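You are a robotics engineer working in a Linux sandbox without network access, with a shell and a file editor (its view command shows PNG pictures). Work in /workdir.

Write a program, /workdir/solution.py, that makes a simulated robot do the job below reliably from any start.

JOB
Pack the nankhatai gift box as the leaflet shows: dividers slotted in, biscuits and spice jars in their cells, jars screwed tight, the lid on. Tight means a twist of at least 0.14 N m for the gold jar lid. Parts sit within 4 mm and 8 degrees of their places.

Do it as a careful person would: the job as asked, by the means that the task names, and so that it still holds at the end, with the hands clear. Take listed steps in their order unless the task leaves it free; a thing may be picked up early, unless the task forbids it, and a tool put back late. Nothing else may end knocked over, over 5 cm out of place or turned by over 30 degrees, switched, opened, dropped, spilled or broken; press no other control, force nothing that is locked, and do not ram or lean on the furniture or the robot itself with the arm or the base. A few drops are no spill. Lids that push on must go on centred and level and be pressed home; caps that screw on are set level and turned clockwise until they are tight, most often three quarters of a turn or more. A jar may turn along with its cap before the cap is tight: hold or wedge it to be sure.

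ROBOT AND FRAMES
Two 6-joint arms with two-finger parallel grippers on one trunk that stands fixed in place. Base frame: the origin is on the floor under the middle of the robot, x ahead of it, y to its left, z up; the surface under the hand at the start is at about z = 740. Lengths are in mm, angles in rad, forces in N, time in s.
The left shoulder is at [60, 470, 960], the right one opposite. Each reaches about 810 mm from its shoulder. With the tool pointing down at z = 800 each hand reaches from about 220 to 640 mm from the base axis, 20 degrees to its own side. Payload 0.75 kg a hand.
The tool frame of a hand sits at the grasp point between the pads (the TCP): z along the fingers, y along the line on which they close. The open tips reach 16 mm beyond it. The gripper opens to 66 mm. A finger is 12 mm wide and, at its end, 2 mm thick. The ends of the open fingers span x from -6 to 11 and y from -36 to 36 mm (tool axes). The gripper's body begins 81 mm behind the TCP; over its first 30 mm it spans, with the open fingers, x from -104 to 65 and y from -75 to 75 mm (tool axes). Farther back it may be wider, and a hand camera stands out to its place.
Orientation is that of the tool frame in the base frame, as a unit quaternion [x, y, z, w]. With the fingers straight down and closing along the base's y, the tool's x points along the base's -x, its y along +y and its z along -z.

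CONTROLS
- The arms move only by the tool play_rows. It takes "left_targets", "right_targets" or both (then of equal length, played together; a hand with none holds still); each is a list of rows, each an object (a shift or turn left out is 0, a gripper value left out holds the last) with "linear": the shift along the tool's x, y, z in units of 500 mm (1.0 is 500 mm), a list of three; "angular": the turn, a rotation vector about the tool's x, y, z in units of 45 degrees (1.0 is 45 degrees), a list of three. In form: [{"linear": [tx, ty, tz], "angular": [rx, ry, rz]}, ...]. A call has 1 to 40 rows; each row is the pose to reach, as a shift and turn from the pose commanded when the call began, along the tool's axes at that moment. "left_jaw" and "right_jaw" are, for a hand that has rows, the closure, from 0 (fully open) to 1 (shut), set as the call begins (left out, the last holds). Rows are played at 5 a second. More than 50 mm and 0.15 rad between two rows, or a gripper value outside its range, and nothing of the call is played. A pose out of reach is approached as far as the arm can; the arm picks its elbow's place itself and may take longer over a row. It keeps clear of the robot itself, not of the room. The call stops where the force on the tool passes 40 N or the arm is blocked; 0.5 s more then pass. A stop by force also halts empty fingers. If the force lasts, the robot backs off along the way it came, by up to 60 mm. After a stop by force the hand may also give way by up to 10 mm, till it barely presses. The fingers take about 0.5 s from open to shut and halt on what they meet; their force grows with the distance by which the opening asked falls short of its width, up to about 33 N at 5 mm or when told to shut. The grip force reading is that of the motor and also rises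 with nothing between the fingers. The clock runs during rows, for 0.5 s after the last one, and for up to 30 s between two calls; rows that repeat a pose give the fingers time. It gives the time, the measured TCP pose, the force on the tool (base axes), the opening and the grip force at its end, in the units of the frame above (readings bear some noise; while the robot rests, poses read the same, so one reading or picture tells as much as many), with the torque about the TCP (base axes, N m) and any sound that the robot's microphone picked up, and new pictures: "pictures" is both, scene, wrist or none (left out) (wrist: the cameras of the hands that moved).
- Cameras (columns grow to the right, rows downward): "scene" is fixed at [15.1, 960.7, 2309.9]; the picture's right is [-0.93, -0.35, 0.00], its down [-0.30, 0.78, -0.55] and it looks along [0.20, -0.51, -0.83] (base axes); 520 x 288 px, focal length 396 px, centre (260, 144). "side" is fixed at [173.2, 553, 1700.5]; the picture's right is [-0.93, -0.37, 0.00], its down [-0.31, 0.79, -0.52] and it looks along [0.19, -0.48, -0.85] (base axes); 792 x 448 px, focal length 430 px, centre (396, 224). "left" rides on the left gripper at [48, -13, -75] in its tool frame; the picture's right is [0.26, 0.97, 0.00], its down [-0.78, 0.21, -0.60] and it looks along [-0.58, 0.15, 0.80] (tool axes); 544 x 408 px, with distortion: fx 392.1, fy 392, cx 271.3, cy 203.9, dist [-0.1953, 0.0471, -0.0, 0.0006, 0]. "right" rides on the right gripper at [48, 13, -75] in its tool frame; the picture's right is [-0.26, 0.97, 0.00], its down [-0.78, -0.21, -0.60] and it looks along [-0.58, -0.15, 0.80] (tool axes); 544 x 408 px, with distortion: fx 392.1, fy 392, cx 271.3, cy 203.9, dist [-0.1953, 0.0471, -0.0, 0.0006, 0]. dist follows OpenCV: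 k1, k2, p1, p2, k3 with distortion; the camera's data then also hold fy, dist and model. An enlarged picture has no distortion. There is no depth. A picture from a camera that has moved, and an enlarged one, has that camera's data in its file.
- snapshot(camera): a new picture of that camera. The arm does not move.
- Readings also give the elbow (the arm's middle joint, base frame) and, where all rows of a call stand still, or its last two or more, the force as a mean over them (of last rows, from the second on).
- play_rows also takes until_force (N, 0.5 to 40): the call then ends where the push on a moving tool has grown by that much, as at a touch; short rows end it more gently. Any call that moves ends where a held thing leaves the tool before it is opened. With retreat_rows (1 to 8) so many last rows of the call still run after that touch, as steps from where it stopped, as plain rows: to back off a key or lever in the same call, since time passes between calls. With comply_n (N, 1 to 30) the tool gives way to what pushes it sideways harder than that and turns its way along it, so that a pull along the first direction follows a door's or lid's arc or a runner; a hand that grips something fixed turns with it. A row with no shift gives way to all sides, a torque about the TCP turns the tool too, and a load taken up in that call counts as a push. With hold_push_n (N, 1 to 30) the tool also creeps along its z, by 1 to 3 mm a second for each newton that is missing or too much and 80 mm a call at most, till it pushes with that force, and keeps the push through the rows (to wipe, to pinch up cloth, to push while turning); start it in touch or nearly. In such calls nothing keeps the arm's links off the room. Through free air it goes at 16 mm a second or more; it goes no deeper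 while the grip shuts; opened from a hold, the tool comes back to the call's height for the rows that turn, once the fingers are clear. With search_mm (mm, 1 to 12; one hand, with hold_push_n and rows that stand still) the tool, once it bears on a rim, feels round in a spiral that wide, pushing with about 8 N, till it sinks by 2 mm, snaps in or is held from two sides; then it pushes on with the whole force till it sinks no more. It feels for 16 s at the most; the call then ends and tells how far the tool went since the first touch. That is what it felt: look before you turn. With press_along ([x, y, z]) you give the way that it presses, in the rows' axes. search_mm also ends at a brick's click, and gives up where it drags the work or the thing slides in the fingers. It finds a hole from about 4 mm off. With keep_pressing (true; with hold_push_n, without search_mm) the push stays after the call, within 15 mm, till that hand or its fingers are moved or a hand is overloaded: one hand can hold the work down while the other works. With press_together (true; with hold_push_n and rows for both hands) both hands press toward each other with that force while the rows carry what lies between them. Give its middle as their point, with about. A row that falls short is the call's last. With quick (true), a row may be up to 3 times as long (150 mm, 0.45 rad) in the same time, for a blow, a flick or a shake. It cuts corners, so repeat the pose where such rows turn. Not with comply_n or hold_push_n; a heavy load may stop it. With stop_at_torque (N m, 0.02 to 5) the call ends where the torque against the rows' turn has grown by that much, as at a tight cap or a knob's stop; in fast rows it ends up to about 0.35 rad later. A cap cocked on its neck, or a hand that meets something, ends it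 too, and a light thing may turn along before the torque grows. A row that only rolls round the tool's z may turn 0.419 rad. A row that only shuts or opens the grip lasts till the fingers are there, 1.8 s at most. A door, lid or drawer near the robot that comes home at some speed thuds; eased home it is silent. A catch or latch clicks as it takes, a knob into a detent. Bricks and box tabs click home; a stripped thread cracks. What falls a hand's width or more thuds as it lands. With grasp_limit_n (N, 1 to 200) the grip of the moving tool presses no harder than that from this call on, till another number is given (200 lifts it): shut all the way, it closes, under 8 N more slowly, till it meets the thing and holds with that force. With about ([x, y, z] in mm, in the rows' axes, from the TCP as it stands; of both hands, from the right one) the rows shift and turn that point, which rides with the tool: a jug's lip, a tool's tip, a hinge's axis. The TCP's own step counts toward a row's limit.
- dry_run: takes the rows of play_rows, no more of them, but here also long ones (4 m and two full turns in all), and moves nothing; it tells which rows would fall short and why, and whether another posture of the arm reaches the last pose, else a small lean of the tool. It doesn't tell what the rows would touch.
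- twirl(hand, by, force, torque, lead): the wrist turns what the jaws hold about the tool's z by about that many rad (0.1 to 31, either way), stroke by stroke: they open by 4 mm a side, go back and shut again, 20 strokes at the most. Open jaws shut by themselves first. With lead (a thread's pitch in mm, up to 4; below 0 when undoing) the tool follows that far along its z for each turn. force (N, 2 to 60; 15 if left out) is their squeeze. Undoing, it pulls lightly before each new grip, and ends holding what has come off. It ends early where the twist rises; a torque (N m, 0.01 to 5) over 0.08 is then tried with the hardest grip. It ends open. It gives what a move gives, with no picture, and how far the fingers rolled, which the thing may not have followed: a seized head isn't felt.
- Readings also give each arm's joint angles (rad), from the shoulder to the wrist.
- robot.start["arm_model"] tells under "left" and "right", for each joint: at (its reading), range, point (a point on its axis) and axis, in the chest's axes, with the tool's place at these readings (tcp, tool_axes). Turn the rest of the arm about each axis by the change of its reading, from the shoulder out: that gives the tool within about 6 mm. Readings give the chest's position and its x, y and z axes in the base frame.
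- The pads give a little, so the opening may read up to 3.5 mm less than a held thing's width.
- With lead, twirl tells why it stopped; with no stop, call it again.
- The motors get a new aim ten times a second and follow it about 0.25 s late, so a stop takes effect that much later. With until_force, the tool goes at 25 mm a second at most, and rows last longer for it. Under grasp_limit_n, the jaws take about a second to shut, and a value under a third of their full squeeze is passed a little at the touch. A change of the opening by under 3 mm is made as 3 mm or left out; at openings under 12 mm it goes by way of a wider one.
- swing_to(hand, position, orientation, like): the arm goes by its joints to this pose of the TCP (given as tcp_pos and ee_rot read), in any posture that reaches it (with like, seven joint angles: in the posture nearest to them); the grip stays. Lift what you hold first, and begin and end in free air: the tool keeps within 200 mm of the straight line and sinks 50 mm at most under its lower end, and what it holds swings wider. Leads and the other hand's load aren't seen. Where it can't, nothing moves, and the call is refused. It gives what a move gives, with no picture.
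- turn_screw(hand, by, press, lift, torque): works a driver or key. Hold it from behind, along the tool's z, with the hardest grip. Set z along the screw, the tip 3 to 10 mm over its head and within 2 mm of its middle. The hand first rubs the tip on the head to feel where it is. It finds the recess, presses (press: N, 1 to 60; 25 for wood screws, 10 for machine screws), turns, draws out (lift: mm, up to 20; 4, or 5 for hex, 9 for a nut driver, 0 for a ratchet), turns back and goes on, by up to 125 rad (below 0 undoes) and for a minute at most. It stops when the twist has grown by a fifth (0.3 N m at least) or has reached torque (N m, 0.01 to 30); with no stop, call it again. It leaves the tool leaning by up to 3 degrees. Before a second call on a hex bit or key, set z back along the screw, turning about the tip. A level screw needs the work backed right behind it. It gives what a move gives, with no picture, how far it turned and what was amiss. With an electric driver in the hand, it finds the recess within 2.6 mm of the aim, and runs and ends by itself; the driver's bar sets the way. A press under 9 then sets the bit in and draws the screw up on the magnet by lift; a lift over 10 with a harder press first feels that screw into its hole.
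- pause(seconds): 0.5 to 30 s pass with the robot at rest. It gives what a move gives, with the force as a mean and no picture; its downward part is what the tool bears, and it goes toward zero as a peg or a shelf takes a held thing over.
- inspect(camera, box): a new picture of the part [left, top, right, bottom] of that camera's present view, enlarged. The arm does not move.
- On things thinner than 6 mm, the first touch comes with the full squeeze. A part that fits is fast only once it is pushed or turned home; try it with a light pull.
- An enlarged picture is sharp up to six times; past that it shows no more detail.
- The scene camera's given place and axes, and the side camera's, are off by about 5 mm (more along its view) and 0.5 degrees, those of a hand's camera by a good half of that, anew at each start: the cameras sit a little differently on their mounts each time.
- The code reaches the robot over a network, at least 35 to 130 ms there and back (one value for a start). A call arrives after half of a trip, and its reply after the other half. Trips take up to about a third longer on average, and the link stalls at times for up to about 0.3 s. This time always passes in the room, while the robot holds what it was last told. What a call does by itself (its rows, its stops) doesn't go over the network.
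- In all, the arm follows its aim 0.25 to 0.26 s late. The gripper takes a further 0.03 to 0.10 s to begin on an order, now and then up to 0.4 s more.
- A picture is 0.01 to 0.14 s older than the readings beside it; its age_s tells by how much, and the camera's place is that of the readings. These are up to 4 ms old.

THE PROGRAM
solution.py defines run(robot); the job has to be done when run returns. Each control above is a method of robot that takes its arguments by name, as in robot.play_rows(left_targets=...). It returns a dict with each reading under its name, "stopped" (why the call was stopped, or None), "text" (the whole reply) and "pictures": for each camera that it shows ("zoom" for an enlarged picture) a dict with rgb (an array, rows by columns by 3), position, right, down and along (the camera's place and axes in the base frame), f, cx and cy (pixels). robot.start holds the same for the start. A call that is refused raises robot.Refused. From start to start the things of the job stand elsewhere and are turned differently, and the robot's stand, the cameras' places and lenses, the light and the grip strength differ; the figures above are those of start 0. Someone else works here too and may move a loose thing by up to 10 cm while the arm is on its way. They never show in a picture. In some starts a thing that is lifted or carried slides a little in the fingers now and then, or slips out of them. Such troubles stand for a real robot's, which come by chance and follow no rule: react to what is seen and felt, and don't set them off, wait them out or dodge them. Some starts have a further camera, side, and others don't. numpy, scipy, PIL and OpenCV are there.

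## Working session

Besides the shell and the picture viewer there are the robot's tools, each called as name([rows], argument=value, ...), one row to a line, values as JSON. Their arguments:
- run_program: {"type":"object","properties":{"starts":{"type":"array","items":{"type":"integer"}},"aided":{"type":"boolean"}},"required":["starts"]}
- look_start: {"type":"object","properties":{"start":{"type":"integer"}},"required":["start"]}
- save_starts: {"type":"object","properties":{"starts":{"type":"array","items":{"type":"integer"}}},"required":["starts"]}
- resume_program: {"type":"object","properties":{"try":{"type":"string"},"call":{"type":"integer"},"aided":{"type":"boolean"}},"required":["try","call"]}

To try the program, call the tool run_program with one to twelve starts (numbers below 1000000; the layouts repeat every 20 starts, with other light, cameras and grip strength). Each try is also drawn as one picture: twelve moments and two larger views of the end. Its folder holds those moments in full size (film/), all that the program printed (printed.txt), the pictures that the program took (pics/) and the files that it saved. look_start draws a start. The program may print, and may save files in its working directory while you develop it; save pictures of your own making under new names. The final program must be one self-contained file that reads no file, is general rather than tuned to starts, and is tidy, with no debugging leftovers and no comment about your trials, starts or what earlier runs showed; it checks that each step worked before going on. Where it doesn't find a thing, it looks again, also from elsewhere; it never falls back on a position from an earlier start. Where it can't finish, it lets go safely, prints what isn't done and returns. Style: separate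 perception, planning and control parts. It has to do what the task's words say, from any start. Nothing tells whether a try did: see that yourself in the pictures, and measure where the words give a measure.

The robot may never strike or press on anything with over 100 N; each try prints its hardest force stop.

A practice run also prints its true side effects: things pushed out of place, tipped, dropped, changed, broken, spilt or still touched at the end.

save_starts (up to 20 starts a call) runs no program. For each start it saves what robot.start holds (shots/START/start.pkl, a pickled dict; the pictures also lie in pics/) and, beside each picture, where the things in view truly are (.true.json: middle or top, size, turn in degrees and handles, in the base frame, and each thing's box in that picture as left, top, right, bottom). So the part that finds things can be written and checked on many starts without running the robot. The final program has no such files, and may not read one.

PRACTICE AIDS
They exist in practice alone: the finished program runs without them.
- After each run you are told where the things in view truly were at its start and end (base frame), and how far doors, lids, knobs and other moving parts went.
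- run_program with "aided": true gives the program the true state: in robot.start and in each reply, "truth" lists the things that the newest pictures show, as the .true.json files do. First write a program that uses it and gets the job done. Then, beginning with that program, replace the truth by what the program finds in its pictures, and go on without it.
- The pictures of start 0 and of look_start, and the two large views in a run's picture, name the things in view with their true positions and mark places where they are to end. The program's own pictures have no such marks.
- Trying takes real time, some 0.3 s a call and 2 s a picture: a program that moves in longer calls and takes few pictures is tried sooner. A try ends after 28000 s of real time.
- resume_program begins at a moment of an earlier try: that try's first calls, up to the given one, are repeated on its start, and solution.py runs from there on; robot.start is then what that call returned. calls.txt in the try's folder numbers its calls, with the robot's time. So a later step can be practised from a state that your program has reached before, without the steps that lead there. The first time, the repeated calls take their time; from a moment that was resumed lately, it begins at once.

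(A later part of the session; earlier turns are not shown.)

```bash
cd /workdir; cat src/e_calib.py src/f_scene.py
```

```text
# =============================================================================
# Perception: where a hand truly is
# =============================================================================

class HandModel:
    """Turns a hand's readings into its true pose and that of its camera.

    The errors are: an offset in each joint, a shift and turn of the whole arm, and a
    shift and turn of the camera on its mount. They are fitted to pictures of the box.
    """
    SPREAD = np.r_[np.array([1.2, 0.8, 0.8, 3, 1.2, 2.5]) * DEG, [4] * 3, [0.4 * DEG] * 3, [3] * 3, [0.3 * DEG] * 3]

    def __init__(self, kinematics, reading, shot):
        self.kinematics = kinematics
        self.given_mount = inverse(reading) @ camera_reading(shot)
        self.pivot = pose((420, 0, TABLE))
        self.set_errors(np.zeros(len(self.SPREAD)))

    def set_errors(self, errors):
        self.errors = errors
        values = errors * self.SPREAD
        self.offsets = values[:6]
        self.base = nudged(self.pivot, values[6:12]) @ inverse(self.pivot)
        self.mount = nudged(self.given_mount, values[12:])

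    def tool(self, joints):
        return self.base @ self.kinematics.forward(joints + self.offsets)

    def joints(self, tool):
        return self.kinematics.inverse(inverse(self.base) @ tool, least_bend=0.1) - self.offsets


def camera_reading(shot):
    return pose(shot["position"], orthonormal(np.stack([shot["right"], shot["down"], shot["along"]], 1)))


class Calibration:
    """Fits both hands' errors, and the box's place, to sightings of the box while it stands still."""
    FLOOR = np.diag(np.r_[[0.25] * 3, [0.07 * DEG] * 3] ** 2)

    def __init__(self, models, box, surprise):
        self.models = models
        self.surprise = surprise    # by how much one sighting may raise the cost
        self.sightings = []
        self.cost = 0.0
        self.use(np.r_[np.zeros(len(models) * len(HandModel.SPREAD)), box[:2, 3], yaw_of(box) * 100])

    def use(self, unknowns):
        self.unknowns = unknowns
        for model, errors in zip(self.models, np.split(unknowns[:-3], len(self.models))):
            model.set_errors(errors)
        self.box = flat_pose(*unknowns[-3:-1], TABLE, unknowns[-1] / 100)

    def residuals(self, unknowns):
        self.use(unknowns)
        misfit = np.array([whitening @ difference(model.tool(joints) @ model.mount @ seen, self.box)
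                           for model, joints, seen, whitening in self.sightings])
        return np.r_[(misfit / (1 + (norm(misfit)[:, None] / 8) ** 2) ** 0.25).ravel(), unknowns[:-3]]

    def add(self, model, joints, picture, fit):
        """Takes in a sighting, unless it disagrees with those before it."""
        covariance = np.linalg.inv(fit.information + np.diag([1e-3] * 3 + [10] * 3)) * 2 + self.FLOOR
        whitening = np.linalg.cholesky(np.linalg.inv(covariance)).T
        self.sightings.append((model, joints, inverse(picture.camera) @ fit.pose, whitening))
        before = self.unknowns
        result = least_squares(self.residuals, before, x_scale="jac", max_nfev=12)
        agrees = 2 * result.cost - self.cost < self.surprise
        if agrees:
            self.cost = 2 * result.cost
        else:
            self.sightings.pop()
        self.use(result.x if agrees else before)
        return agrees


# =============================================================================
# Perception: what is known of the table, and what the leaflet asks for
# =============================================================================

@dataclass(eq=False)
class Step:
    """One thing to do. The leaflet orders the stages; within one, any order will do."""
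    stage: int
    name: str
    kind: Kind              # of the part to put in; None where a jar is to be screwed tight
    place: np.ndarray       # the part's pose in the box
    jar: "Step" = None      # for a jar's lid: the step that packs the jar


def leaflet():
    def packing(stage, kind, x, y, yaw=0.0):
        return Step(stage, f"{kind.name} in its place", kind, flat_pose(x, y, BOX_FLOOR, yaw))

    columns, row = (-62.5, 0.0, 62.5), 57.5
    dividers = [packing(1, LONG_DIVIDER, 0, side * GROOVE_AT[1]) for side in (1, -1)]
    dividers += [packing(2, SHORT_DIVIDER, side * GROOVE_AT[0], 0, np.pi / 2) for side in (1, -1)]
    jars = [packing(3, kind, x, 0) for kind, x in zip((SAFFRON, PISTACHIO, CLOVE), columns)]
    caps = [Step(4, f"lid on the {jar.kind.name}", JAR_CAP, shifted(jar.place, CAP_SET_ON * EZ), jar) for jar in jars]
    twists = [Step(5, f"{cap.jar.kind.name} screwed tight", None, cap.place, cap.jar) for cap in caps]
    biscuits = [packing(6, kind, x, side * row) for side in (1, -1)
                for kind, x in zip((COCOA, ROSE, CARDAMOM)[::side], columns)]
    return dividers + jars + caps + twists + biscuits + [packing(7, BOX_LID, 0, 0)]


STEPS = leaflet()
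UPRIGHT_READING = flat_pose(0, 0, 0, -np.pi / 2)    # of the box's two like poses, the one nearer to this counts
# A jar that is still open and its loose lid have more leeway, for the jar is set right when it is screwed tight.
LEEWAY = {JAR: (11, 3, 20), CLOSED_JAR: (11, 3, 25), CAP: (7, 3, 13), TIGHT_JAR: (2.7, 3, 5.5), BISCUIT: (2.6, 3, 6)}
KINDS = [BOX_LID] + list(dict.fromkeys(step.kind for step in STEPS[:-1] if step.kind))


@dataclass(eq=False)
class Thing:
    kind: Kind
    pose: np.ndarray
    packed: Step = None     # the step that it has fulfilled
    shape: Shape = None     # a jar's shape tells how far its lid has come

    def __post_init__(self):
        self.shape = self.shape or self.kind.shape

    @property
    def middle(self):
        return apply(self.pose, self.shape.middle * EZ)

    @property
    def play(self):
        """How far it may be from where it was packed, along and about its own axes."""
        return [1, 0.7, 2, 0.003, 0.03, 0.01] if self.shape in DIVIDERS else [1.5, 1.5, 0.1, 0.001, 0.001, 0.04]

    def blocks(self):
        return self.shape.blocks(self.pose)

    def covers(self, point, margin=0.0):
        return self.blocks()[0].aside(point) < margin


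class Scene:
    """The box, the parts and what else stands on the table."""
    TABLE_BLOCK = Block(pose((600, 0, TABLE - 100)), np.array([600.0, 1200, 100]))
    UNKNOWN = Block(pose((600, 0, TABLE)), np.array([600.0, 1200, 85]))
    FARTHEST = 735.0    # no hand can take what lies farther ahead

    def __init__(self):
        self.box = None
        self.things = []
        self.traces = []    # where things were before they went missing
        self.misses = []    # the kinds and places of all things that weren't there on a closer look
        self.edges, self.fixtures = None, [self.UNKNOWN]

    def obstacles(self, *without):
        blocks = [block for thing in self.things if thing not in without for block in thing.blocks()]
        return [self.TABLE_BLOCK] + self.fixtures + blocks + ([] if self.box is None else box_blocks(self.box))

    def loose(self, kind=None):
        return [thing for thing in self.things if not thing.packed and kind in (None, thing.kind)]

    def packed(self):
        return [thing for thing in self.things if thing.packed]

    def packed_for(self, step):
        return next((thing for thing in self.things if thing.packed is step), None)

    def is_done(self, step):
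        thing = self.packed_for(step.jar or step)
        wanted = (CLOSED_JAR, TIGHT_JAR) if step.kind else (TIGHT_JAR,)
        return thing is not None and (not step.jar or thing.shape in wanted)

    def to_do(self):
        return [step for step in STEPS if not self.is_done(step)]

    def allows(self, step):
        """Whether all that the leaflet puts before this step is done."""
        return all(other.stage >= step.stage for other in self.to_do())

    def missing(self, kind):
        """How many things of this kind are neither known nor used up."""
        known = [thing for thing in self.things
                 if thing.kind is kind or kind is JAR_CAP and thing.shape in (CLOSED_JAR, TIGHT_JAR)]
        return sum(step.kind is kind for step in STEPS) - len(known)

    def in_box(self, thing):
        return inverse(self.box) @ thing.pose

    def is_inside(self, thing):
        return np.all(abs(self.in_box(thing)[:2, 3]) < BOX_OUTER)

    def is_covered(self, jar):
        """Whether a loose lid hides this open jar."""
        return jar.shape is JAR and any(cap.shape is CAP and cap.covers(jar.middle) for cap in self.things)

    def place_for(self, step):
        """Where the step's part belongs, in the box's frame; a cap follows its jar."""
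        jar = step.jar and self.packed_for(step.jar)
        return flat_pose(*self.in_box(jar)[:2, 3], step.place[2, 3]) if jar else step.place

    def move_box(self, seen):
        """Takes the box, with all that is in it, to where it has been seen."""
        box = flat_pose(*seen[:2, 3], TABLE, yaw_of(seen))
        for thing in self.things:
            if thing.packed or self.is_inside(thing):
                thing.pose = box @ self.in_box(thing)
        self.box = box

    def screens(self):
        return [block for thing in self.things for block in thing.shape.screens(thing.pose)]

    def screens_near(self, thing, *without):
        near = [other for other in self.things if other not in (thing, *without) and other.shape is not LID
                and other.covers(thing.middle, 120)]
        walls_too = box_blocks(self.box)[1:] if thing.shape is not LID else []
        return [block for other in near for block in other.blocks()] + walls_too

    def outline(self, eye):
        """The outline of the box with the dividers that are in it."""
        out = box_outline(eye)
        for thing in self.packed():
            if thing.shape in DIVIDERS:
                out.include(thing.shape.outline, thing.packed.place, eye)
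        return out

    def refit_box(self, picture, leeway=3.5, weakest=0.33):
        """Brings the box's pose up to date if the picture shows it within this leeway, and tells whether it does.

        One stretch of its walls looks much like another, so edges of both directions have to match.
        """
        fit = fit_outline([picture], self.outline, self.box, [5, 5, 1, 0.004, 0.004, 0.05], (20, 12, 6, 3, 2),
                          self.screens())
        is_seen = fit.good(0.45, 30) and fit.weakest >= weakest and norm((fit.pose - self.box)[:2, 3]) < leeway
        if is_seen:
            self.move_box(fit.pose)
        return is_seen

    def refit(self, thing, picture, spread, *without):
        """Brings a thing's pose up to date if the picture shows it clearly, and gives the fit."""
        near, far = (fit_outline([picture], thing.shape.outline, thing.pose, spread, reaches,
                                 self.screens_near(thing, *without), axes=thing.pose[:3, :3])
                     for reaches in ((4, 2), (14, 8, 4, 2)))
        fit = far if far.merit > 1.25 * near.merit else near
        if thing.shape.is_clear(fit):
            thing.pose = squared_up(picture, fit.pose) if thing.shape is TIGHT_JAR else fit.pose
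        return fit

    def shows(self, picture, thing):
        """Whether the picture shows a packed thing's colour, and not that of what lies under it."""
        pixels = picture.project(apply(thing.pose, thing.shape.top * EZ + 8 * RADIAL))
        seen = np.median(sample(picture.tones, pixels[None])[0], 0)
        under = thing.packed.jar.kind.colour if thing.packed.jar else EMPTY_CELL
        return picture.shows(pixels).all() and thing.kind.colour.likeness(seen) > under.likeness(seen)

    def misfit(self, thing, step):
        """How far the thing is from the step's place: aside, in height and in angle."""
        places, at = self.place_for(step) @ thing.shape.alike, self.in_box(thing)
        off = apply(at, thing.shape.middle * EZ) - apply(places[0], thing.shape.middle * EZ)
        askew = min(norm(difference(at, place)[3:]) for place in places) if thing.shape.turns < 24 else tilt_of(at)
        return np.array([norm(off[:2]), abs(off[2]), askew / DEG])

    def is_in_place(self, thing):
        return np.all(self.misfit(thing, thing.packed) < LEEWAY.get(thing.shape, (3.3, 3, 6)))

    def is_in_cell(self, thing, step):
        """Whether a part stands on the floor of its cell, so that a nudge will set it right."""
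        return (thing.shape in (TIGHT_JAR, BISCUIT) and tilt_of(thing.pose) < 8 * DEG
                and np.all(self.misfit(thing, step) < (10, 4, 45)))

    def lose(self, thing):
        self.things.remove(thing)
        self.traces.append(np.r_[thing.middle[:2], TABLE])
        self.misses.append((thing.kind, thing.middle))

    def is_vacant(self, point):
        tall = [block for block in self.fixtures if block.half[2] > MAT] + box_blocks(self.box)[1:]
        return (beyond_table(self.edges, point) < 0 and point[0] < self.FARTHEST
                and all(block.aside(point) > 10 for block in tall)
                and not any(thing.covers(point, 8) for thing in self.things))

    def supports(self, shape, point):
        """The heights of what a thing may stand on at this point."""
        if box_blocks(self.box)[0].aside(point) < 0:
            return [TABLE + BOX_FLOOR]
        aside = min((block.aside(point) for block in self.fixtures if block.half[2] < MAT), default=np.inf)
        return [TABLE] * bool(aside > -8) + [TABLE + MAT] * bool(aside < shape.solids[0][0][0] + 8)

    def can_rest(self, shape, at):
        """Whether a thing can lie at this pose; what seems to float or to be sunk is a thing of another kind."""
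        supports = self.supports(shape, at[:3, 3])
        heaped = box_blocks(self.box)[0].aside(at[:3, 3]) < (LID_HALF[0] if shape is LID else 15)
        return min(supports) - 6 < at[2, 3] < max(supports) + 6 + JAR_TOP * heaped

    def take_stock(self, pictures):
        """Finds the parts that are neither packed nor known already; the clearest sightings count first."""
        found = []
        for kind in filter(self.missing, KINDS):
            spots = [spot for spot in spots_of(kind, pictures)
                     if self.is_vacant(spot[:3, 3]) and clearest(pictures, spot[:3, 3], 1)]
            for spot in spots[:self.missing(kind) + 4]:
                point = spot[:3, 3]
                fit = fit_resting(clearest(pictures, point, 4), kind.shape, spot, self.supports(kind.shape, point),
                                  self.screens())
                doubts = sum(missed is kind and norm(place - point) < 25 for missed, place in self.misses)
                if fit.good(kind.shape.proof * (0.85 + 0.15 * doubts), 20) and self.can_rest(kind.shape, fit.pose):
                    found.append((fit.share / kind.shape.proof - 0.3 * doubts, Thing(kind, fit.pose)))
        for _, thing in sorted(found, key=lambda sighting: -sighting[0]):
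            if self.missing(thing.kind) and self.is_vacant(thing.middle):
                self.things.append(thing)


def pinched(hold, planned):
    """The tool's pose on a thing once the pads have closed: square to it and midway."""
    axis = unit(planned[:3, 1] * [1, 1, 0])
    rotation, pad = aligning(hold[:3, 1], axis) @ hold[:3, :3], apply(hold, PAD)
    return pose(pad - axis * (axis @ pad) - rotation @ PAD, rotation)


def refit_hold(picture, tool, shape, hold):
    """The tool's pose on what it holds, as the picture shows it. The thing may have slid or swung between the pads."""
    def fit(spread, reaches, swing=0 * EX):
        start = tool @ pose(PAD, turn(swing)) @ pose(-PAD) @ inverse(hold)
        return fit_outline([picture], shape.outline, tool @ inverse(hold), spread, reaches, (), start, tool[:3, :3])

    spin = 0.02 if shape is LID else 0.005
    swings = [0 * EX, 0.14 * EY, -0.14 * EY] + [0.07 * EZ, -0.07 * EZ] * (shape is LID)
    near = fit([0.6, 0.4, 0.4, 0.003, 0.003, spin], (4, 2))
    far = max((fit([4, 0.7, 4, 0.01, 0.1, 2 * spin], (14, 8, 4, 2), swing) for swing in swings),
              key=lambda candidate: candidate.merit)
    best = far if far.merit > 1.4 * near.merit and far.share > 0.78 else near
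    return inverse(best.pose) @ tool if best.good(0.5, 12) else hold
```

```bash
cd /workdir; cat src/g_plan.py
```

```text
# =============================================================================
# Planning: grips, and what a pose of the hand costs
# =============================================================================

@dataclass
class Grip:
    """How a part is held and put in its place."""
    tips: float         # height of the fingertips over the part's foot
    width: float        # of the part between the pads
    opening: float      # of the hand on its way to the part
    release: float      # the opening that lets it go
    force: float
    entry: float = 21   # the height over its place at which it may first touch something
    press: float = 0    # the push that seats it
    slack: float = 4    # how high over its place it may seem to be when it is seated
    hover: float = 36   # the height over its place at which it is lined up
    drop: float = 0     # the height over its place to which it is lowered without pressing
    offsets: tuple = (0,)
    lifts: tuple = (0,)
    yaws: tuple = (0,)
    leans: tuple = (0,)


DIVIDER_GRIP = Grip(9, 2.5, 20, 14, 200, press=8, slack=6.5, offsets=(0, -15, 15, -41, 41, -73, 73), lifts=(0, 4),
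                    leans=np.r_[-21:-15:3, -15:-9:2, -9:9:3, 9:15:2, 15:22:3] * DEG)
SHOULDER_GRIP = Grip(23, 46, 64, 53, 20, press=1.5)
GRIPS = {LONG: DIVIDER_GRIP, SHORT: DIVIDER_GRIP, CLOSED_JAR: SHOULDER_GRIP,
         JAR: Grip(19, 46, 64, 53, 20, slack=8, drop=4),
         TIGHT_JAR: Grip(39, 42, 54, 54, 200, press=1.5, yaws=(0, np.pi / 4)),
         CAP: Grip(3, 42, 60, 52, 200, entry=6.5, press=2.5, slack=2, hover=24, drop=2),
         BISCUIT: Grip(11.5, 49, 62, 53, 4, slack=13, drop=9),
         LID: Grip(60, 24, 45, 45, 200, press=18, slack=3, hover=60, yaws=np.arange(0, 180, 15) * DEG)}
WALL_GRIP = Grip(BOX_RIM - 12, 8, 20, 18, 25)
GRIPS_IN_CELL = {JAR: replace(SHOULDER_GRIP, opening=53), BISCUIT: Grip(23, 43.5, 54, 52, 4)}
TWIST_GRIP = Grip(41.5, 42, 54, 54, 200, press=1)
ROLL_LIMIT = 2.85
JOINT_MARGINS = np.array([0.1, 0.035, 0.33, 0.1, 0.1, 0.1])
WEDGE_TURN = 23 * DEG       # how far a jar turns before its corners wedge in its cell
TILTS = np.arange(-36, 37, 6) * DEG

HAND_BODY = np.vstack([block.faces(16) for block in (
    Block(pose((56, 0, -83)), np.array([9, 28, 10])), Block(pose((0, 0, -93)), np.array([28, 72, 12])),
    Block(pose((-67, 0, -119)), np.array([37, 35, 16])), Block(pose((0, 0, -170)), np.array([42, 42, 30])))])


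def hand_points(opening):
    levels = (16, 12, 8, 3, -3, -10, -18, -28, -38, -50, -70)
    return np.vstack([finger_points(opening, sign, levels, 4) for sign in (-1, 1)] + [HAND_BODY])


def hold_at(tips, yaw, tilt):
    """Tool poses with the fingers' ends over these points, tilted about the line on which they close."""
    rotation = rot_z(yaw) @ rot_y(-tilt) @ TOOL_DOWN
    rise = PAD_HALF * (np.cos(tilt) + abs(np.sin(tilt)))
    return pose(tips + np.multiply.outer(rise, EZ) - rotation @ PAD, rotation)


def strain(model, tools):
    """A hand does fine work best upright and with its elbow well bent; out of reach costs infinity."""
    q = model.joints(tools)
    low, high = model.kinematics.limits.T
    cost = (tilt_of(tools) / (22 * DEG)) ** 2 + (np.maximum(1.0 - q[..., 2], 0) / 0.27) ** 2 + 0.02 * q[..., 5] ** 2
    return np.where(np.all((q > low + JOINT_MARGINS) & (q < high - JOINT_MARGINS), -1), cost, np.inf)


def clearances(tools, points, blocks):
    """The least distance of these points of the tool from each block that is near, for each pose."""
    placed = apply_each(tools, points)
    near = [block for block in blocks if block.distance(tools[:, :3, 3]).min() < norm(points).max() + 30]
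    return np.stack([block.distance(placed).min(-1) for block in near] + [np.full(len(tools), 99.0)], -1)


def effort(model, tools, opening, blocks, room=5.0):
    """The strain of each pose, and more where the hand has less than this room."""
    cost = strain(model, tools)
    worth = cost < cost.min() + 12
    if blocks and worth.any():
        lack = np.maximum(room - clearances(tools[worth], hand_points(opening), blocks), 0)
        cost[worth] += ((lack / (0.5 * room)) ** 2).sum(-1)
    return np.where(worth, cost, np.inf)


# =============================================================================
# Planning: where to look from, and the way there
# =============================================================================

ROW_TURN = 0.11
SIGHT = unit(np.array([0, -0.27, 1]))   # in the camera's axes: the part of the picture that the fingers leave free


def heading(model, point):
    away = point - model.kinematics.shoulder
    return np.arctan2(away[1], away[0])


def viewpoint(model, blocks, target, distance, out=0, aside=0, roll=0, facing=None):
    """The tool pose nearest to these wishes (in degrees) from which the camera has the target in view."""
    outward = rot_z(heading(model, target))
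    wish = ((outward if facing is None else rot_z(facing))
            @ rot_y(-out * DEG) @ rot_x(aside * DEG) @ rot_z(roll * DEG) @ TOOL_DOWN)
    more_out, farther = grid(range(0, 60, 4), (1, 1.1, 1.2, 1.35, 1.5, 1.8, 2.2)).T
    rotation = outward @ rot_y(-more_out * DEG) @ outward.T @ wish
    seen = apply(model.mount, np.outer(distance * farther, SIGHT))
    tools = pose(target - np.einsum("nij,nj->ni", rotation, seen), rotation)
    cost = (more_out / 15 + 4 * (farther - 1) + 1e-3 * strain(model, tools) + 2 * (model.joints(tools)[:, 2] < 0.5)
            + np.maximum(25 - clearances(tools, hand_points(66), blocks).min(-1), 0))
    return tools[cost.argmin()] if cost.min() < 20 else None


def line(model, a, b, step):
    """Joint angles along the straight way between two true poses."""
    change = difference(b, a)
    count = int(np.ceil(max(norm(change[:3]) / step, norm(change[3:]) / ROW_TURN, 1e-3)))
    return [model.joints(nudged(a, change * k / count)) for k in range(1, count + 1)]


def sweep(kinematics, a, b, step=35.0, angle=ROW_TURN):
    """Joint angles along the straight way between two sets of joint angles."""
    change = np.diff(kinematics.forward(np.linspace(a, b, 21)), axis=0)
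    shift, turned = norm(change[:, :3, 3]).max(), norm(change[:, :3, :3].reshape(-1, 9)).max() / np.sqrt(2)
    return list(np.linspace(a, b, 1 + int(np.ceil(20 * max(shift / step, turned / angle, 1e-3))))[1:])


def route(model, start, target, points, blocks):
    """Joint angles of a way up, across and down on which these points of the tool keep clear."""
    far = norm(target[:2, 3] - start[:2, 3]) > 120
    ways = []
    for floor in np.arange(72 if far else 0, 260, 18) + TABLE:
        up, over = (shifted(tool, max(0, floor - apply(tool, points)[:, 2].min()) * EZ) for tool in (start, target))
        across = sweep(model.kinematics, model.joints(up), model.joints(over))
        room = clearances(model.tool(np.array([model.joints(up)] + across)), points, blocks).min()
        ways.append((min(room, 12) - 0.01 * floor, up, over, across))
        if room > 12:
            break
    _, up, over, across = max(ways, key=lambda way: way[0])
    rise = line(model, start, up, 25) + [model.joints(up)] if up[2, 3] > start[2, 3] + 1 else []
    fall = [model.joints(over)] + line(model, over, target, 15) if over[2, 3] > target[2, 3] + 1 else []
    return rise + across + fall


# =============================================================================
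# Planning: how to take a part and how to put it in
# =============================================================================

@dataclass
class Option:
    """The ways in which one hand can take a part: as it will hold it, as it takes it, and what that costs."""
    model: HandModel
    holds: np.ndarray
    grasps: np.ndarray
    costs: np.ndarray


def grip_for(scene, thing):
    """In the box the hand opens less, and its fingers have to stay over the dividers."""
    grip = GRIPS[thing.shape]
    if not scene.is_inside(thing):
        return grip
    if thing.shape in GRIPS_IN_CELL and scene.in_box(thing)[2, 3] < BOX_FLOOR + 4:
        return GRIPS_IN_CELL[thing.shape]
    return replace(grip, opening=grip.release)


def take_option(model, scene, thing, roughly=False):
    """A divider at the edge of reach may be taken by a hand that leans; it straightens as it comes free.

    The deeper such a grip, the more it binds the divider in its holder.
    """
    grip, blocks = grip_for(scene, thing), [] if roughly else scene.obstacles(thing)
    offset, lift, yaw, tilt = grid(grip.offsets, grip.lifts, grip.yaws, TILTS).T
    holds = hold_at(np.outer(offset, EX) + np.outer(grip.tips + lift, EZ), yaw, tilt)
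    leans, pivot = np.array(grip.leans, float), pose((grip.tips + PAD_HALF) * EZ)
    changes = (pivot @ pose(rotation=rot_x(leans)) @ inverse(pivot))[:, None] @ thing.shape.alike
    grasps = changes.reshape(-1, 4, 4) @ holds[:, None]
    binding = np.outer(1 - lift / 10, np.repeat(leans / (4 * DEG), thing.shape.turns) ** 2)
    costs = (effort(model, thing.pose @ grasps, grip.opening, blocks) + binding
             + ((offset / 70) ** 2 + lift / 3)[:, None])
    keep = np.isfinite(costs.min(1))
    return Option(model, holds[keep], grasps[np.arange(len(holds)), costs.argmin(1)][keep], costs.min(1)[keep])


def choose_thing(models, scene, step):
    """The loose part for this step: one that lies amiss in the box, else the easiest to take."""
    def cost(thing):
        options = [take_option(model, scene, thing) for model in models]
        amiss = norm((scene.in_box(thing) - step.place)[:2, 3]) / 100 - 100 if scene.is_inside(thing) else 0
        return min(option.costs.min(initial=np.inf) for option in options) + amiss
    return min(scene.loose(step.kind), key=cost, default=None)


def placing_effort(model, scene, thing, step, holds):
    grip = GRIPS[thing.shape]
    tools = scene.box @ shifted(scene.place_for(step), grip.drop * EZ) @ thing.shape.alike @ holds[:, None]
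    return effort(model, tools, grip.release, scene.obstacles(thing), room=3.5)


def plan_grasp(model, scene, thing, step):
    """The cost of the best way for this hand to pack the thing, and the tool's pose on the thing."""
    option = take_option(model, scene, thing)
    if not len(option.costs):
        return np.inf, None
    costs = option.costs + placing_effort(model, scene, thing, step, option.holds).min(1)
    return costs.min(), option.grasps[costs.argmin()]


def plan_place(model, scene, thing, step, hold):
    """The cost of the best way to put in the thing as it is held, and its pose in the box then."""
    costs = placing_effort(model, scene, thing, step, hold[None])[0]
    return costs.min(), scene.place_for(step) @ thing.shape.alike[costs.argmin()]


def upright(model, tips, roll):
    """The upright tool pose with the fingers' ends round this point and the wrist rolled to this angle."""
    tool = model.tool(np.r_[model.joints(hold_at(tips, 0.0, 0.0))[:5], roll])
    return hold_at(tips, yaw_of(tool @ pose(rotation=TOOL_DOWN)), 0.0)


def twist_costs(model, boxes, step):
    return 2 * strain(model, pose((boxes @ step.place)[..., :3, 3] + PAD[2] * EZ, TOOL_DOWN))


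# =============================================================================
# Planning: where to slide the box so that the hands reach into it
# =============================================================================

class BoxMap:
    """The places (x, y, yaw) to which the box can be slid, and the shortest way to each that keeps clear."""
    AXES = np.arange(270, 700, 10), np.arange(-250, 251, 5), np.arange(-180, 180, 10) * DEG
    STRIDE = np.array([10, 5, 17])

    def __init__(self, scene):
        self.start = np.r_[scene.box[:2, 3], yaw_of(scene.box)]
        cells = grid(*self.AXES)
        overhang = beyond_table(scene.edges, cells) + 100
        room = self.room(scene, cells)
        first = (norm(cells[:, :2] - self.start[:2]) + 100 * abs(wrapped(cells[:, 2] - self.start[2]))).argmin()
        usable = (room > min(5, room[first] - 2)) & (overhang < max(30, overhang[first] + 1))
        self.cells, room, overhang = cells[usable], room[usable], overhang[usable]
        number = np.where(usable, np.cumsum(usable) - 1, -1)
        nodes = np.pad(number.reshape([len(axis) for axis in self.AXES]), [(1, 1), (1, 1), (0, 0)], constant_values=-1)
        links = []
        for move in grid(*[(-1, 0, 1)] * 3):
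            other = np.roll(nodes, move.astype(int), (0, 1, 2))
            a, b = (side[(nodes >= 0) & (other >= 0)] for side in (nodes, other))
            links.append([norm(move * self.STRIDE) * (1 + np.maximum(14 - room[b], 0) / 4), a, b])
        length, a, b = np.concatenate(links, 1)
        graph = sparse.csr_matrix((length, (a.astype(int), b.astype(int))), (len(room), len(room)))
        length, self.previous = sparse.csgraph.dijkstra(graph, indices=number[first], return_predecessors=True)
        self.goals = np.flatnonzero(np.isfinite(length) & (room > 9) & (self.cells[:, 0] < 560)
                                    & ((room < 16) | (self.cells[:, 1] % 20 == 0)))
        self.places = flat_pose(*self.cells[self.goals, :2].T, TABLE, self.cells[self.goals, 2])
        self.drawback = ((np.maximum(overhang, 0) / 50) ** 2 + length / 800)[self.goals]

    @staticmethod
    def room(scene, cells):
        """The distance of the box's foot from everything else, at each of these places."""
        corner, step = np.array([100.0, -420.0]), 2.0
        spots = np.stack(np.broadcast_arrays(*np.ogrid[100:860:step, -420:420:step], TABLE), -1)
        blocks = scene.fixtures + [thing.blocks()[0] for thing in scene.loose() if not scene.is_inside(thing)]
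        free = np.min([block.aside(spots) for block in blocks] + [np.full(spots.shape[:2], 99.0)], 0)
        foot = box_blocks(np.eye(4))[0].faces(15)
        foot = foot[(foot[:, 2] < 1) & np.any(abs(foot[:, :2]) > BOX_FOOT - 1, 1)]
        room, rotations = np.inf, rot_z(cells[:, 2])[:, :2]
        for point in foot:
            x, y = np.rint((cells[:, :2] + rotations @ point - corner) / step).astype(int).T
            room = np.minimum(room, free[x, y])
        return room

    def path(self, goal):
        """Poses of the box on its way to one of the places."""
        nodes = [self.goals[goal]]
        while self.previous[nodes[-1]] >= 0:
            nodes.append(self.previous[nodes[-1]])
        way = np.vstack([self.start, self.cells[nodes[-2::-1] or nodes]])
        way[:, 2] = np.unwrap(way[:, 2])
        for _ in range(2):
            way[1:-1] = (way[:-2] + 2 * way[1:-1] + way[2:]) / 4
        return flat_pose(way[:, 0], way[:, 1], TABLE, way[:, 2])


def step_costs(models, scene, step, boxes, options=None):
    """What a step would cost with the box at each of these places."""
    if step.kind is None:
        return np.min([twist_costs(model, boxes, step) for model in models], 0)
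    if options is None:
        options = [take_option(model, scene, thing, True) for model in models for thing in scene.loose(step.kind)]
    least = min((option.costs.min(initial=np.inf) for option in options), default=np.inf)
    places = step.place @ step.kind.shape.alike[::1 + step.kind.shape.turns // 12]
    best, tried = np.full(len(boxes), np.inf), set()
    for option in sorted(options, key=lambda option: option.costs.min(initial=np.inf)):
        for hold, cost in zip(option.holds, option.costs):
            key = (option.model, hold.tobytes())
            if cost < least + 2.5 and key not in tried:
                tried.add(key)
                best = np.minimum(best, cost - least + strain(option.model, boxes[:, None] @ (places @ hold)).min(1))
    return best


def easiest_step(models, scene):
    """Of the steps that the leaflet allows now, the one that suits the box's place best."""
    return min(filter(scene.allows, scene.to_do()),
               key=lambda step: step_costs(models, scene, step, scene.box[None])[0])


def wall_holds():
    holds = []
    for axis, normal, along in walls():
        offset, yaw, tilt = grid(range(-72, 73, 12), np.array([0.5, -0.5] if axis == 0 else [0, 1]) * np.pi,
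                                 np.array([-20, 0, 20]) * DEG).T
        middle = normal * (BOX_OUTER[axis] + BOX_INNER[axis]) / 2 + WALL_GRIP.tips * EZ
        holds.append(hold_at(middle + np.outer(offset, along), yaw, tilt))
    return np.concatenate(holds)


@dataclass
class Slide:
    model: HandModel
    hold: np.ndarray    # the tool's pose on the box's wall
    path: np.ndarray    # the box's poses


def plan_slide(models, free_models, scene, step, options=None):
    """A slide of the box that eases this step and the next ones by enough to be worth it, or None."""
    if step_costs(models, scene, step, scene.box[None], options)[0] < 0.8:
        return None
    box_map = BoxMap(scene)
    boxes = np.concatenate([box_map.places, scene.box[None]])
    costs = np.minimum(step_costs(models, scene, step, boxes, options), 30 + norm(boxes[:, :2, 3]) / 50)
    for count, later in enumerate([other for other in scene.to_do() if other is not step][:6], 1):
        costs += 0.8 ** count * np.minimum(step_costs(models, scene, later, boxes), 2.5)
    gain = costs[-1] - costs[:-1] - box_map.drawback - 0.8
    yaws = box_map.cells[box_map.goals, 2]
    goals = [goal for yaw in np.unique(yaws) for goal in np.argsort(-gain * (yaws == yaw))[:4]
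             if gain[goal] > 0 and yaws[goal] == yaw]
    holds, slides = wall_holds(), []
    for model in free_models if goals else ():
        first = effort(model, scene.box @ holds, WALL_GRIP.opening, scene.obstacles(), room=4.0)
        best = np.argsort(first)[:60]
        for goal in goals:
            path = box_map.path(goal)
            tools = path @ holds[best, None]
            jumps = abs(np.diff(model.joints(tools)[..., 5], axis=1)).max(1) > 1
            worth = gain[goal] - 0.25 * (first[best] + strain(model, tools).max(1)) - 99 * jumps
            slides += [(worth[k], Slide(model, holds[best[k]], path)) for k in np.argsort(-worth)[:3] if worth[k] > 0]
    outside = scene.fixtures + [block for thing in scene.loose() if not scene.is_inside(thing)
                                for block in thing.blocks()]
    for _, slide in sorted(slides, key=lambda slide: -slide[0]):
        if clearances(slide.path @ slide.hold, hand_points(WALL_GRIP.opening), outside).min() > 4:
            return slide
    return None
```

```bash
cd /workdir; cat src/h_arm.py src/dev.py
```

```text
# =============================================================================
# Control: one arm
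# =============================================================================

class Trouble(Exception):
    """Something is not as it should be, so the step has to be begun anew."""


class Blocked(Trouble):
    """The force on a hand has passed its limit."""


@dataclass
class Load:
    thing: Thing
    grip: Grip
    hold: np.ndarray    # the tool's pose on the thing
    origin: np.ndarray  # where the thing was taken from


class Arm:
    """Moves one hand to true poses, making up for the sag and the friction of its joints."""
    OPEN = 66.0
    STICKINESS = 0.8
    STIFFNESS = np.array([180, 180, 180, 20, 20, 7])
    REVERSAL = np.array([0.7, 0.7, 1.5, 2, 2, 2]) / 1000
    ROLL = np.eye(6)[5]

    def __init__(self, robot, side):
        self.robot, self.side, self.other = robot, side, None
        self.kinematics = Kinematics(robot.start, side)
        self.load = None
        self.read(robot.start)
        self.model = HandModel(self.kinematics, self.reading, robot.start["pictures"][side])
        self.rest = pose((300, 450 * np.sign(self.kinematics.shoulder[1]), 1000), TOOL_DOWN)
        self.cast = np.zeros(3, np.float32)
        self.drag = np.zeros(6)
        self.command = self.joints + self.lag(self.joints, self.drag)

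    def read(self, reply):
        self.reading = pose(reply[self.side + "_tcp_pos"],
                            Rotation.from_quat(reply[self.side + "_ee_rot"]).as_matrix())
        self.joints = self.kinematics.inverse(self.reading)
        self.gap = reply[self.side + "_finger_gap"]
        self.torque = np.array(reply[self.side + "_torque"])
        if self.load:
            self.load.thing.pose = self.tool @ inverse(self.load.hold)

    def call(self, targets, opening=None, **options):
        options[self.side + "_targets"] = [{"linear": (step[:3, 3] / 500).tolist(),
                                            "angular": (rotvec(step) / (np.pi / 4)).tolist()} for step in targets]
        if opening is not None:
            options[self.side + "_jaw"] = float(np.clip(1 - opening / self.OPEN, 0, 1))
        try:
            reply = self.robot.play_rows(**options)
        except self.robot.Refused as refusal:
            raise Trouble(f"the {self.side} arm refused to move: {refusal}") from refusal
        self.read(reply)
        self.other.read(reply)
        if reply["stopped"]:
            self.command = self.joints.copy()
            raise (Blocked if "force" in reply["stopped"] else Trouble)(reply["stopped"])

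    @property
    def tool(self):
        return self.model.tool(self.joints)

    def lag(self, q, drag):
        """Command less reading for each joint; drag is +1 or -1 by the way that it last moved."""
        upper, fore = np.sin(q[1] + self.kinematics.crank), np.sin(q[1] + q[2])
        hand = 0.2 * (fore * np.cos(q[4]) + np.cos(q[1] + q[2]) * np.sin(q[4]) * np.cos(q[3]))
        sag = np.array([0, -14 * upper - 12 * fore - 29 * hand, -7 * fore + 4 * hand, 0, -13 * hand, 0])
        friction = np.array([2.2, 8 + 9 * abs(upper) + 5 * hand, 5.4, 2.8, 3.2, 2.2])
        return (sag + drag * friction * self.STICKINESS) / 1000

    def play(self, commands, opening=None, hold=1):
        """Sends joint commands as rows."""
        rows = [self.command]
        for command in commands:
            rows += sweep(self.kinematics, rows[-1], command, 46.0, 0.14)
        rows = np.array(rows[1:] + rows[-1:] * hold)
        for part in np.array_split(rows, np.ceil(len(rows) / 40)):
            self.call(inverse(self.kinematics.forward(self.command)) @ self.kinematics.forward(part), opening)
            self.command = part[-1]

    def follow(self, path, touch=False, **options):
        """Plays a path of joint angles. With touch, a lag at its end counts as contact, not as drift."""
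        before, commands = self.joints, []
        for previous, q in zip([self.joints] + path, path):
            self.drag = np.clip(self.drag + (q - previous) / self.REVERSAL, -1, 1)
            commands.append(q + self.lag(q, self.drag))
        self.play(commands, **options)
        if not touch:
            self.settle(before)

    def settle(self, before):
        """Takes the arm's place in free air as the new base of the friction model."""
        sag = self.lag(self.joints, 0)
        held = np.clip((self.command - self.joints - sag) / (self.lag(self.joints, 1) - sag), -1, 1)
        self.drag = np.where(abs(self.joints - before) > 0.003, self.drag, held)
        self.command = self.joints + self.lag(self.joints, self.drag)

    def move(self, target, step=8.0, **options):
        self.follow(line(self.model, self.tool, target, step), **options)

    def reach(self, target):
        """Moves to the target, and once more if the hand has come to rest beside it, unless something bears it."""
        for _ in range(3):
            before = self.joints
            self.move(target, step=5, touch=True)
            miss = (self.tool - target)[:3, 3]
            if miss[2] > 7:
                break
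            self.settle(before)
            if norm(miss * [1, 1, 0.4]) < 1.1:
                break

    def wiggle(self, target):
        """Circles round the target, so that an edge that has caught can find its way."""
        ways = np.vstack([1.2 * RADIAL[::6], 2.2 * RADIAL[::6], [0 * EX]])
        self.follow(list(self.model.joints(shifted(target, ways))), touch=True)

    def rise(self, height):
        self.move(shifted(self.tool, height * EZ), step=6.0)

    def press(self, target, force, roll=0.0):
        """Bears down on what the hand touches, straight over the target, and rolls the wrist on by this much."""
        over = shifted(target, (self.tool - target)[2, 3] * EZ)
        q, lower = self.model.joints(shifted(over, np.outer([0, -3], EZ)))
        self.drag = np.clip(self.drag + (lower - q) / self.REVERSAL, -1, 1)
        heights = self.kinematics.forward(q + 1e-3 * np.eye(7, 6))[:, 2, 3]
        command = q + self.lag(q, self.drag) - force * (heights[:6] - heights[6]) / self.STIFFNESS
        self.play([np.r_[command[:5], self.command[5] + roll]], hold=2)

    def relax(self):
        """Stops pushing, so that the hand won't spring away when it lets go."""
        self.drag = np.zeros(6)
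        self.play([self.joints + self.lag(self.joints, 0)])

    def shut(self, grip):
        self.call([np.eye(4)], 0, grasp_limit_n=grip.force)
        if not self.holds(grip):
            raise Trouble(f"the {self.side} hand has shut to {self.gap} mm instead of {grip.width} mm")

    def holds(self, grip):
        return max(grip.width - 4.5, 0.3 * grip.width) < self.gap < grip.width + 2

    def open(self, opening):
        self.load = None
        self.call([np.eye(4)], opening)

    def picture(self):
        shot = self.robot.snapshot(camera=self.side)["pictures"][self.side]
        picture = Picture(shot, self.tool @ self.model.mount, self.cast)
        for sign in (-1, 1):
            picture.hide(apply(self.tool, finger_points(self.gap, sign)))
        return picture

    def twist(self):
        """The clockwise torque that the wrist puts on what it holds, beyond its own friction."""
        return (self.STIFFNESS[5] * (self.command[5] - self.joints[5] - 0.008) + self.torque[2] - 0.03) / 2


# ---- development aids
import pickle, time, os, sys, builtins, functools
np.set_printoptions(precision=1,suppress=True,linewidth=200)
def fmt(d): return '['+' '.join('%.1f'%v for v in np.r_[d[:3],d[3:]/DEG])+']'
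class D: steps=0; dz=np.zeros(3); truth=None; n=0; f=None; last=None; tag=[]; fits=[]; npic=0; t=0
_print=print
def log(*a): D.log.write(' '.join(str(x) for x in a)+'\n'); D.log.flush()
def print(*a): _print(*a); log('***',*a)
class Log:
    def __init__(s,robot): s._r=robot; s.start=robot.start; s.Refused=robot.Refused
    def __getattr__(s,n):
        def f(**kw):
            r=getattr(s._r,n)(**kw); D.n+=1; D.t=r.get('t',D.t)
            if 't' in r: D.last=r
            if 'truth' in r: D.truth=r['truth']
            extra=[l for l in r['text'].split('\n') if not l.startswith(('left_','right_','t:','chest','pictures','truth','taken','left joints','right joints'))]
            extra=[l for l in extra if not l.startswith('stops so far')]
            if r['stopped'] or extra: log('   !!',D.n,r['stopped'],extra)
            return r
        return f
def _named():
    g={k:v for k,v in globals().items() if isinstance(v,(Kind,Shape,Grip,type)) and getattr(v,'__module__',None)==Kind.__module__}
    g.update({'STEP%d'%i:s for i,s in enumerate(STEPS)}); return g
def dumps(o):
    import io; names={id(v):k for k,v in _named().items()}; f=io.BytesIO()
    p=type('P',(pickle.Pickler,),{'persistent_id':lambda s,o:'robot' if isinstance(o,Log) else names.get(id(o))})(f); p.dump(o); return f.getvalue()
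def loads(b,robot=None):
    import io; g=_named(); g['robot']=robot
    return type('U',(pickle.Unpickler,),{'persistent_load':lambda s,p:g[p]})(io.BytesIO(b)).load()
def wrap(owner,name,after=None,before=None):
    raw=owner[name] if isinstance(owner,dict) else owner.__dict__[name]; static=isinstance(raw,staticmethod); fn=raw.__func__ if static else raw
    def w(*a,**k):
        D.tag.append(name)
        try:
            b=before(*a,**k) if before else None
            r=fn(*a,**k)
        finally: D.tag.pop()
        if after: after(r,b,*a,**k)
        return r
    if isinstance(owner,dict): owner[name]=w
    else: setattr(owner,name,staticmethod(w) if static else w)
G=globals()
def _pic(p,_,arm):
    D.npic+=1; q=dict(rgb=cv2.imencode('.jpg',p.rgb.astype(np.uint8),[1,97,cv2.IMWRITE_JPEG_SAMPLING_FACTOR,cv2.IMWRITE_JPEG_SAMPLING_FACTOR_444])[1].tobytes(),f=p.focal[0],fy=p.focal[1],cx=p.centre[0]+.5,cy=p.centre[1]+.5,dist=p.dist)
    pickle.dump((D.npic,'/'.join(D.tag),arm.side,q,p.camera,arm.cast.copy(),arm.tool,arm.gap,dumps((D.packer.scene,arm.load))),D.f); D.f.flush()
    if D.truth: pickle.dump((D.npic,D.truth),D.tf); D.tf.flush()
D.all=[]
def _fit(r,*a,**k): D.all.append(r); D.fit=r
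def fs(): return '%d/%d'%(D.fit.matched,D.fit.seen)
def install():
    Packer.PATIENCE=10
    work=Packer.work
    def _work(s):
        try: work(s)
        except Exception:
            import traceback; D.steps>LIMIT or print(traceback.format_exc()); raise
    Packer.work=_work
    wrap(Arm,'picture',_pic); wrap(G,'fit_outline',_fit)
    for n in ('look_closely','find_box','measure','check_box','grasp','lift','nudge','put','line_up','survey','follow_traces','recover','tighten'): wrap(Scout if n in Scout.__dict__ else Packer,n)
    wrap(G,'fit_box',lambda r,*a: setattr(D,'fit',r or D.fit))
    wrap(Scout,'sight_box',lambda r,_,s,arm,c,v: log('  p%d sight'%D.npic,arm.side,fs(),r is not None,'cost %.0f'%c.cost))
    wrap(G,'search_box',lambda r,*a: log('  p%d search_box'%D.npic,r and ('%d/%d'%(r.matched,r.seen),r.pose[:3,3],round(yaw_of(r.pose)/DEG))))
    wrap(G,'fit_resting',lambda r,_,ps,shape,spot,*a: 'take_stock' in D.tag or log('  p%d resting %d/%d'%(D.npic,r.matched,r.seen),fmt(difference(r.pose@pose(shape.middle*EZ),spot)),'z %.1f'%r.pose[2,3]))
    wrap(Scene,'take_stock',lambda r,b,s,p: log('  p%d stock'%D.npic,[(t.kind.name[:6],*t.pose[:3,3].round().astype(int).tolist(),round(tilt_of(t.pose)/DEG)) for t in s.things if t not in b],'missing',[k.name for k in KINDS if s.missing(k)]),lambda s,p:list(s.things))
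    wrap(Scene,'refit_box',lambda r,b,s,*a,**k: log('  p%d box'%D.npic,fs(),'w%.2f'%D.fit.weakest,fmt(difference(D.fit.pose,b)),'' if r else 'BAD'),lambda s,*a,**k:s.box)
    def _refit(r,b,s,t,*a):
        f='%d/%d'%(r.matched,r.seen); bad='' if t.shape.is_clear(r) else 'BAD'
        if t.packed:
            at=inverse(s.box)@(r.pose if bad else t.pose); d=min((difference(at,p) for p in s.place_for(t.packed)@t.shape.alike),key=lambda d:norm(d[3:]))
            log('    p%d in box'%D.npic,t.kind.name,f,fmt(d),'moved',(r.pose-b)[:2,3],bad,'' if s.is_in_place(t) else 'OFF')
        else: log('  p%d refit'%D.npic,t.kind.name,f,fmt(difference(r.pose if bad else t.pose,b)),bad)
    wrap(Scene,'refit',_refit,lambda s,t,*a:t.pose)
    wrap(G,'refit_hold',lambda r,_,p,tool,shape,hold: log('  p%d held'%D.npic,*['%d/%d'%(f.matched,f.seen) for f in D.all],fmt(difference(inverse(r),inverse(hold))),'BAD' if r is hold else ''),lambda *a: D.all.clear())
    wrap(Arm,'move',lambda r,_,arm,T,*a,**k: set(D.tag)&{'lower','grasp','lift','nudge','tighten','slide_box'} and log('     move c%d'%D.n,fmt(difference(arm.tool,T)),'e%.2f'%arm.joints[2],'tilt %.0f'%(tilt_of(T)/DEG),'gap',arm.gap))
    def _press(r,b,arm,T,f,roll=0):
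        if roll: D.dz=(arm.tool-T)[:3,3]; D.gap=arm.gap
        else: log('     press',f,fmt(difference(arm.tool,T)),D.last[arm.side+'_ft_force'])
    wrap(Arm,'press',_press)
    def _follow(r,b,arm,path,touch=False,**k): D.ff.append((arm.side,'/'.join(D.tag),touch,arm.load and arm.load.thing.kind.name,b,np.array(path[-3:]),D.cmd,D.drag,arm.joints.copy()))
    def _play(r,b,arm,*a,**k): D.cmd,D.drag=arm.command.copy(),arm.drag.copy()
    D.ff=[]; wrap(Arm,'play',_play); wrap(Arm,'follow',_follow,lambda arm,*a,**k:(arm.joints.copy(),arm.command.copy(),arm.drag.copy()))
    wrap(Arm,'wiggle',lambda r,b,arm,T: log('     wiggle',fmt(difference(arm.tool,T))))
    wrap(Arm,'shut',lambda r,b,arm,g: log('     shut c%d'%D.n,arm.gap,fmt(difference(arm.tool,b))),lambda arm,g:arm.tool)
    wrap(Arm,'twist',lambda r,_,arm: D.fits.append('%.0f'%(r*100)))
    def _stroke(r,b,s,arm,axis): log('     stroke',r,D.dz,'q%.2f'%arm.joints[5],'gap',arm.gap,':',' '.join(D.fits)); D.fits.clear()
    wrap(Packer,'stroke',_stroke)
    wrap(Packer,'lower',lambda r,_,arm,place: log('  lower %.1f'%r,fmt(difference(arm.tool@inverse(arm.load.hold),place))))
    wrap(Packer,'slide_box',None,lambda s,arm,sl: log('SLIDE',arm.side,sl.path[0][:2,3],round(yaw_of(sl.path[0])/DEG),'->',sl.path[-1][:2,3],round(yaw_of(sl.path[-1])/DEG),len(sl.path)))
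    def _do(s,step):
        D.steps=getattr(D,'steps',0)+1
        if D.steps>LIMIT: raise RuntimeError('limit')
        pickle.dump((D.n,D.npic,dumps(s)),D.ck); D.ck.flush(); log('STEP',STEPS.index(step),step.name,'call',D.n,'t %.0f'%D.t,'real %.0f'%(time.time()-D.t0))
    wrap(Packer,'do',None,_do)
    wrap(Scout,'locate',None,lambda s,arm,t: log('  locate',arm.side,t.kind.name,t.pose[:3,3]))
    def _init(r,_,s,robot):
        D.packer=s
        if RESUME:
            f=open('/workdir/runs/%s/ck.pkl'%RESUME[0],'rb')
            while D.n!=RESUME[1]: D.n,D.npic,b=pickle.load(f)
            s.__dict__.update(loads(b,robot).__dict__); s.explore=lambda:None; del s.__dict__['explore']; Scout.explore=lambda s:None
    wrap(Scout,'__init__',_init)
LIMIT=999
RESUME=None
_run=run
def run(robot):
    D.f=open('pics.pkl','wb'); D.ck=open('ck.pkl','wb'); D.tf=open('truth.pkl','wb'); D.log=open('dev.txt','w'); D.t0=time.time(); install()
    if RESUME:
        st=pickle.load(open('/workdir/shots/0/start.pkl','rb')); robot.start.setdefault('arm_model',st['arm_model']); robot.start['pictures']=st['pictures']
    try: _run(Log(robot))
    finally: pickle.dump(D.ff,open('ff.pkl','wb'))
    log('END calls',D.n,'pics',D.npic,'t %.0f'%D.t,'real %.0f'%(time.time()-D.t0))
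```

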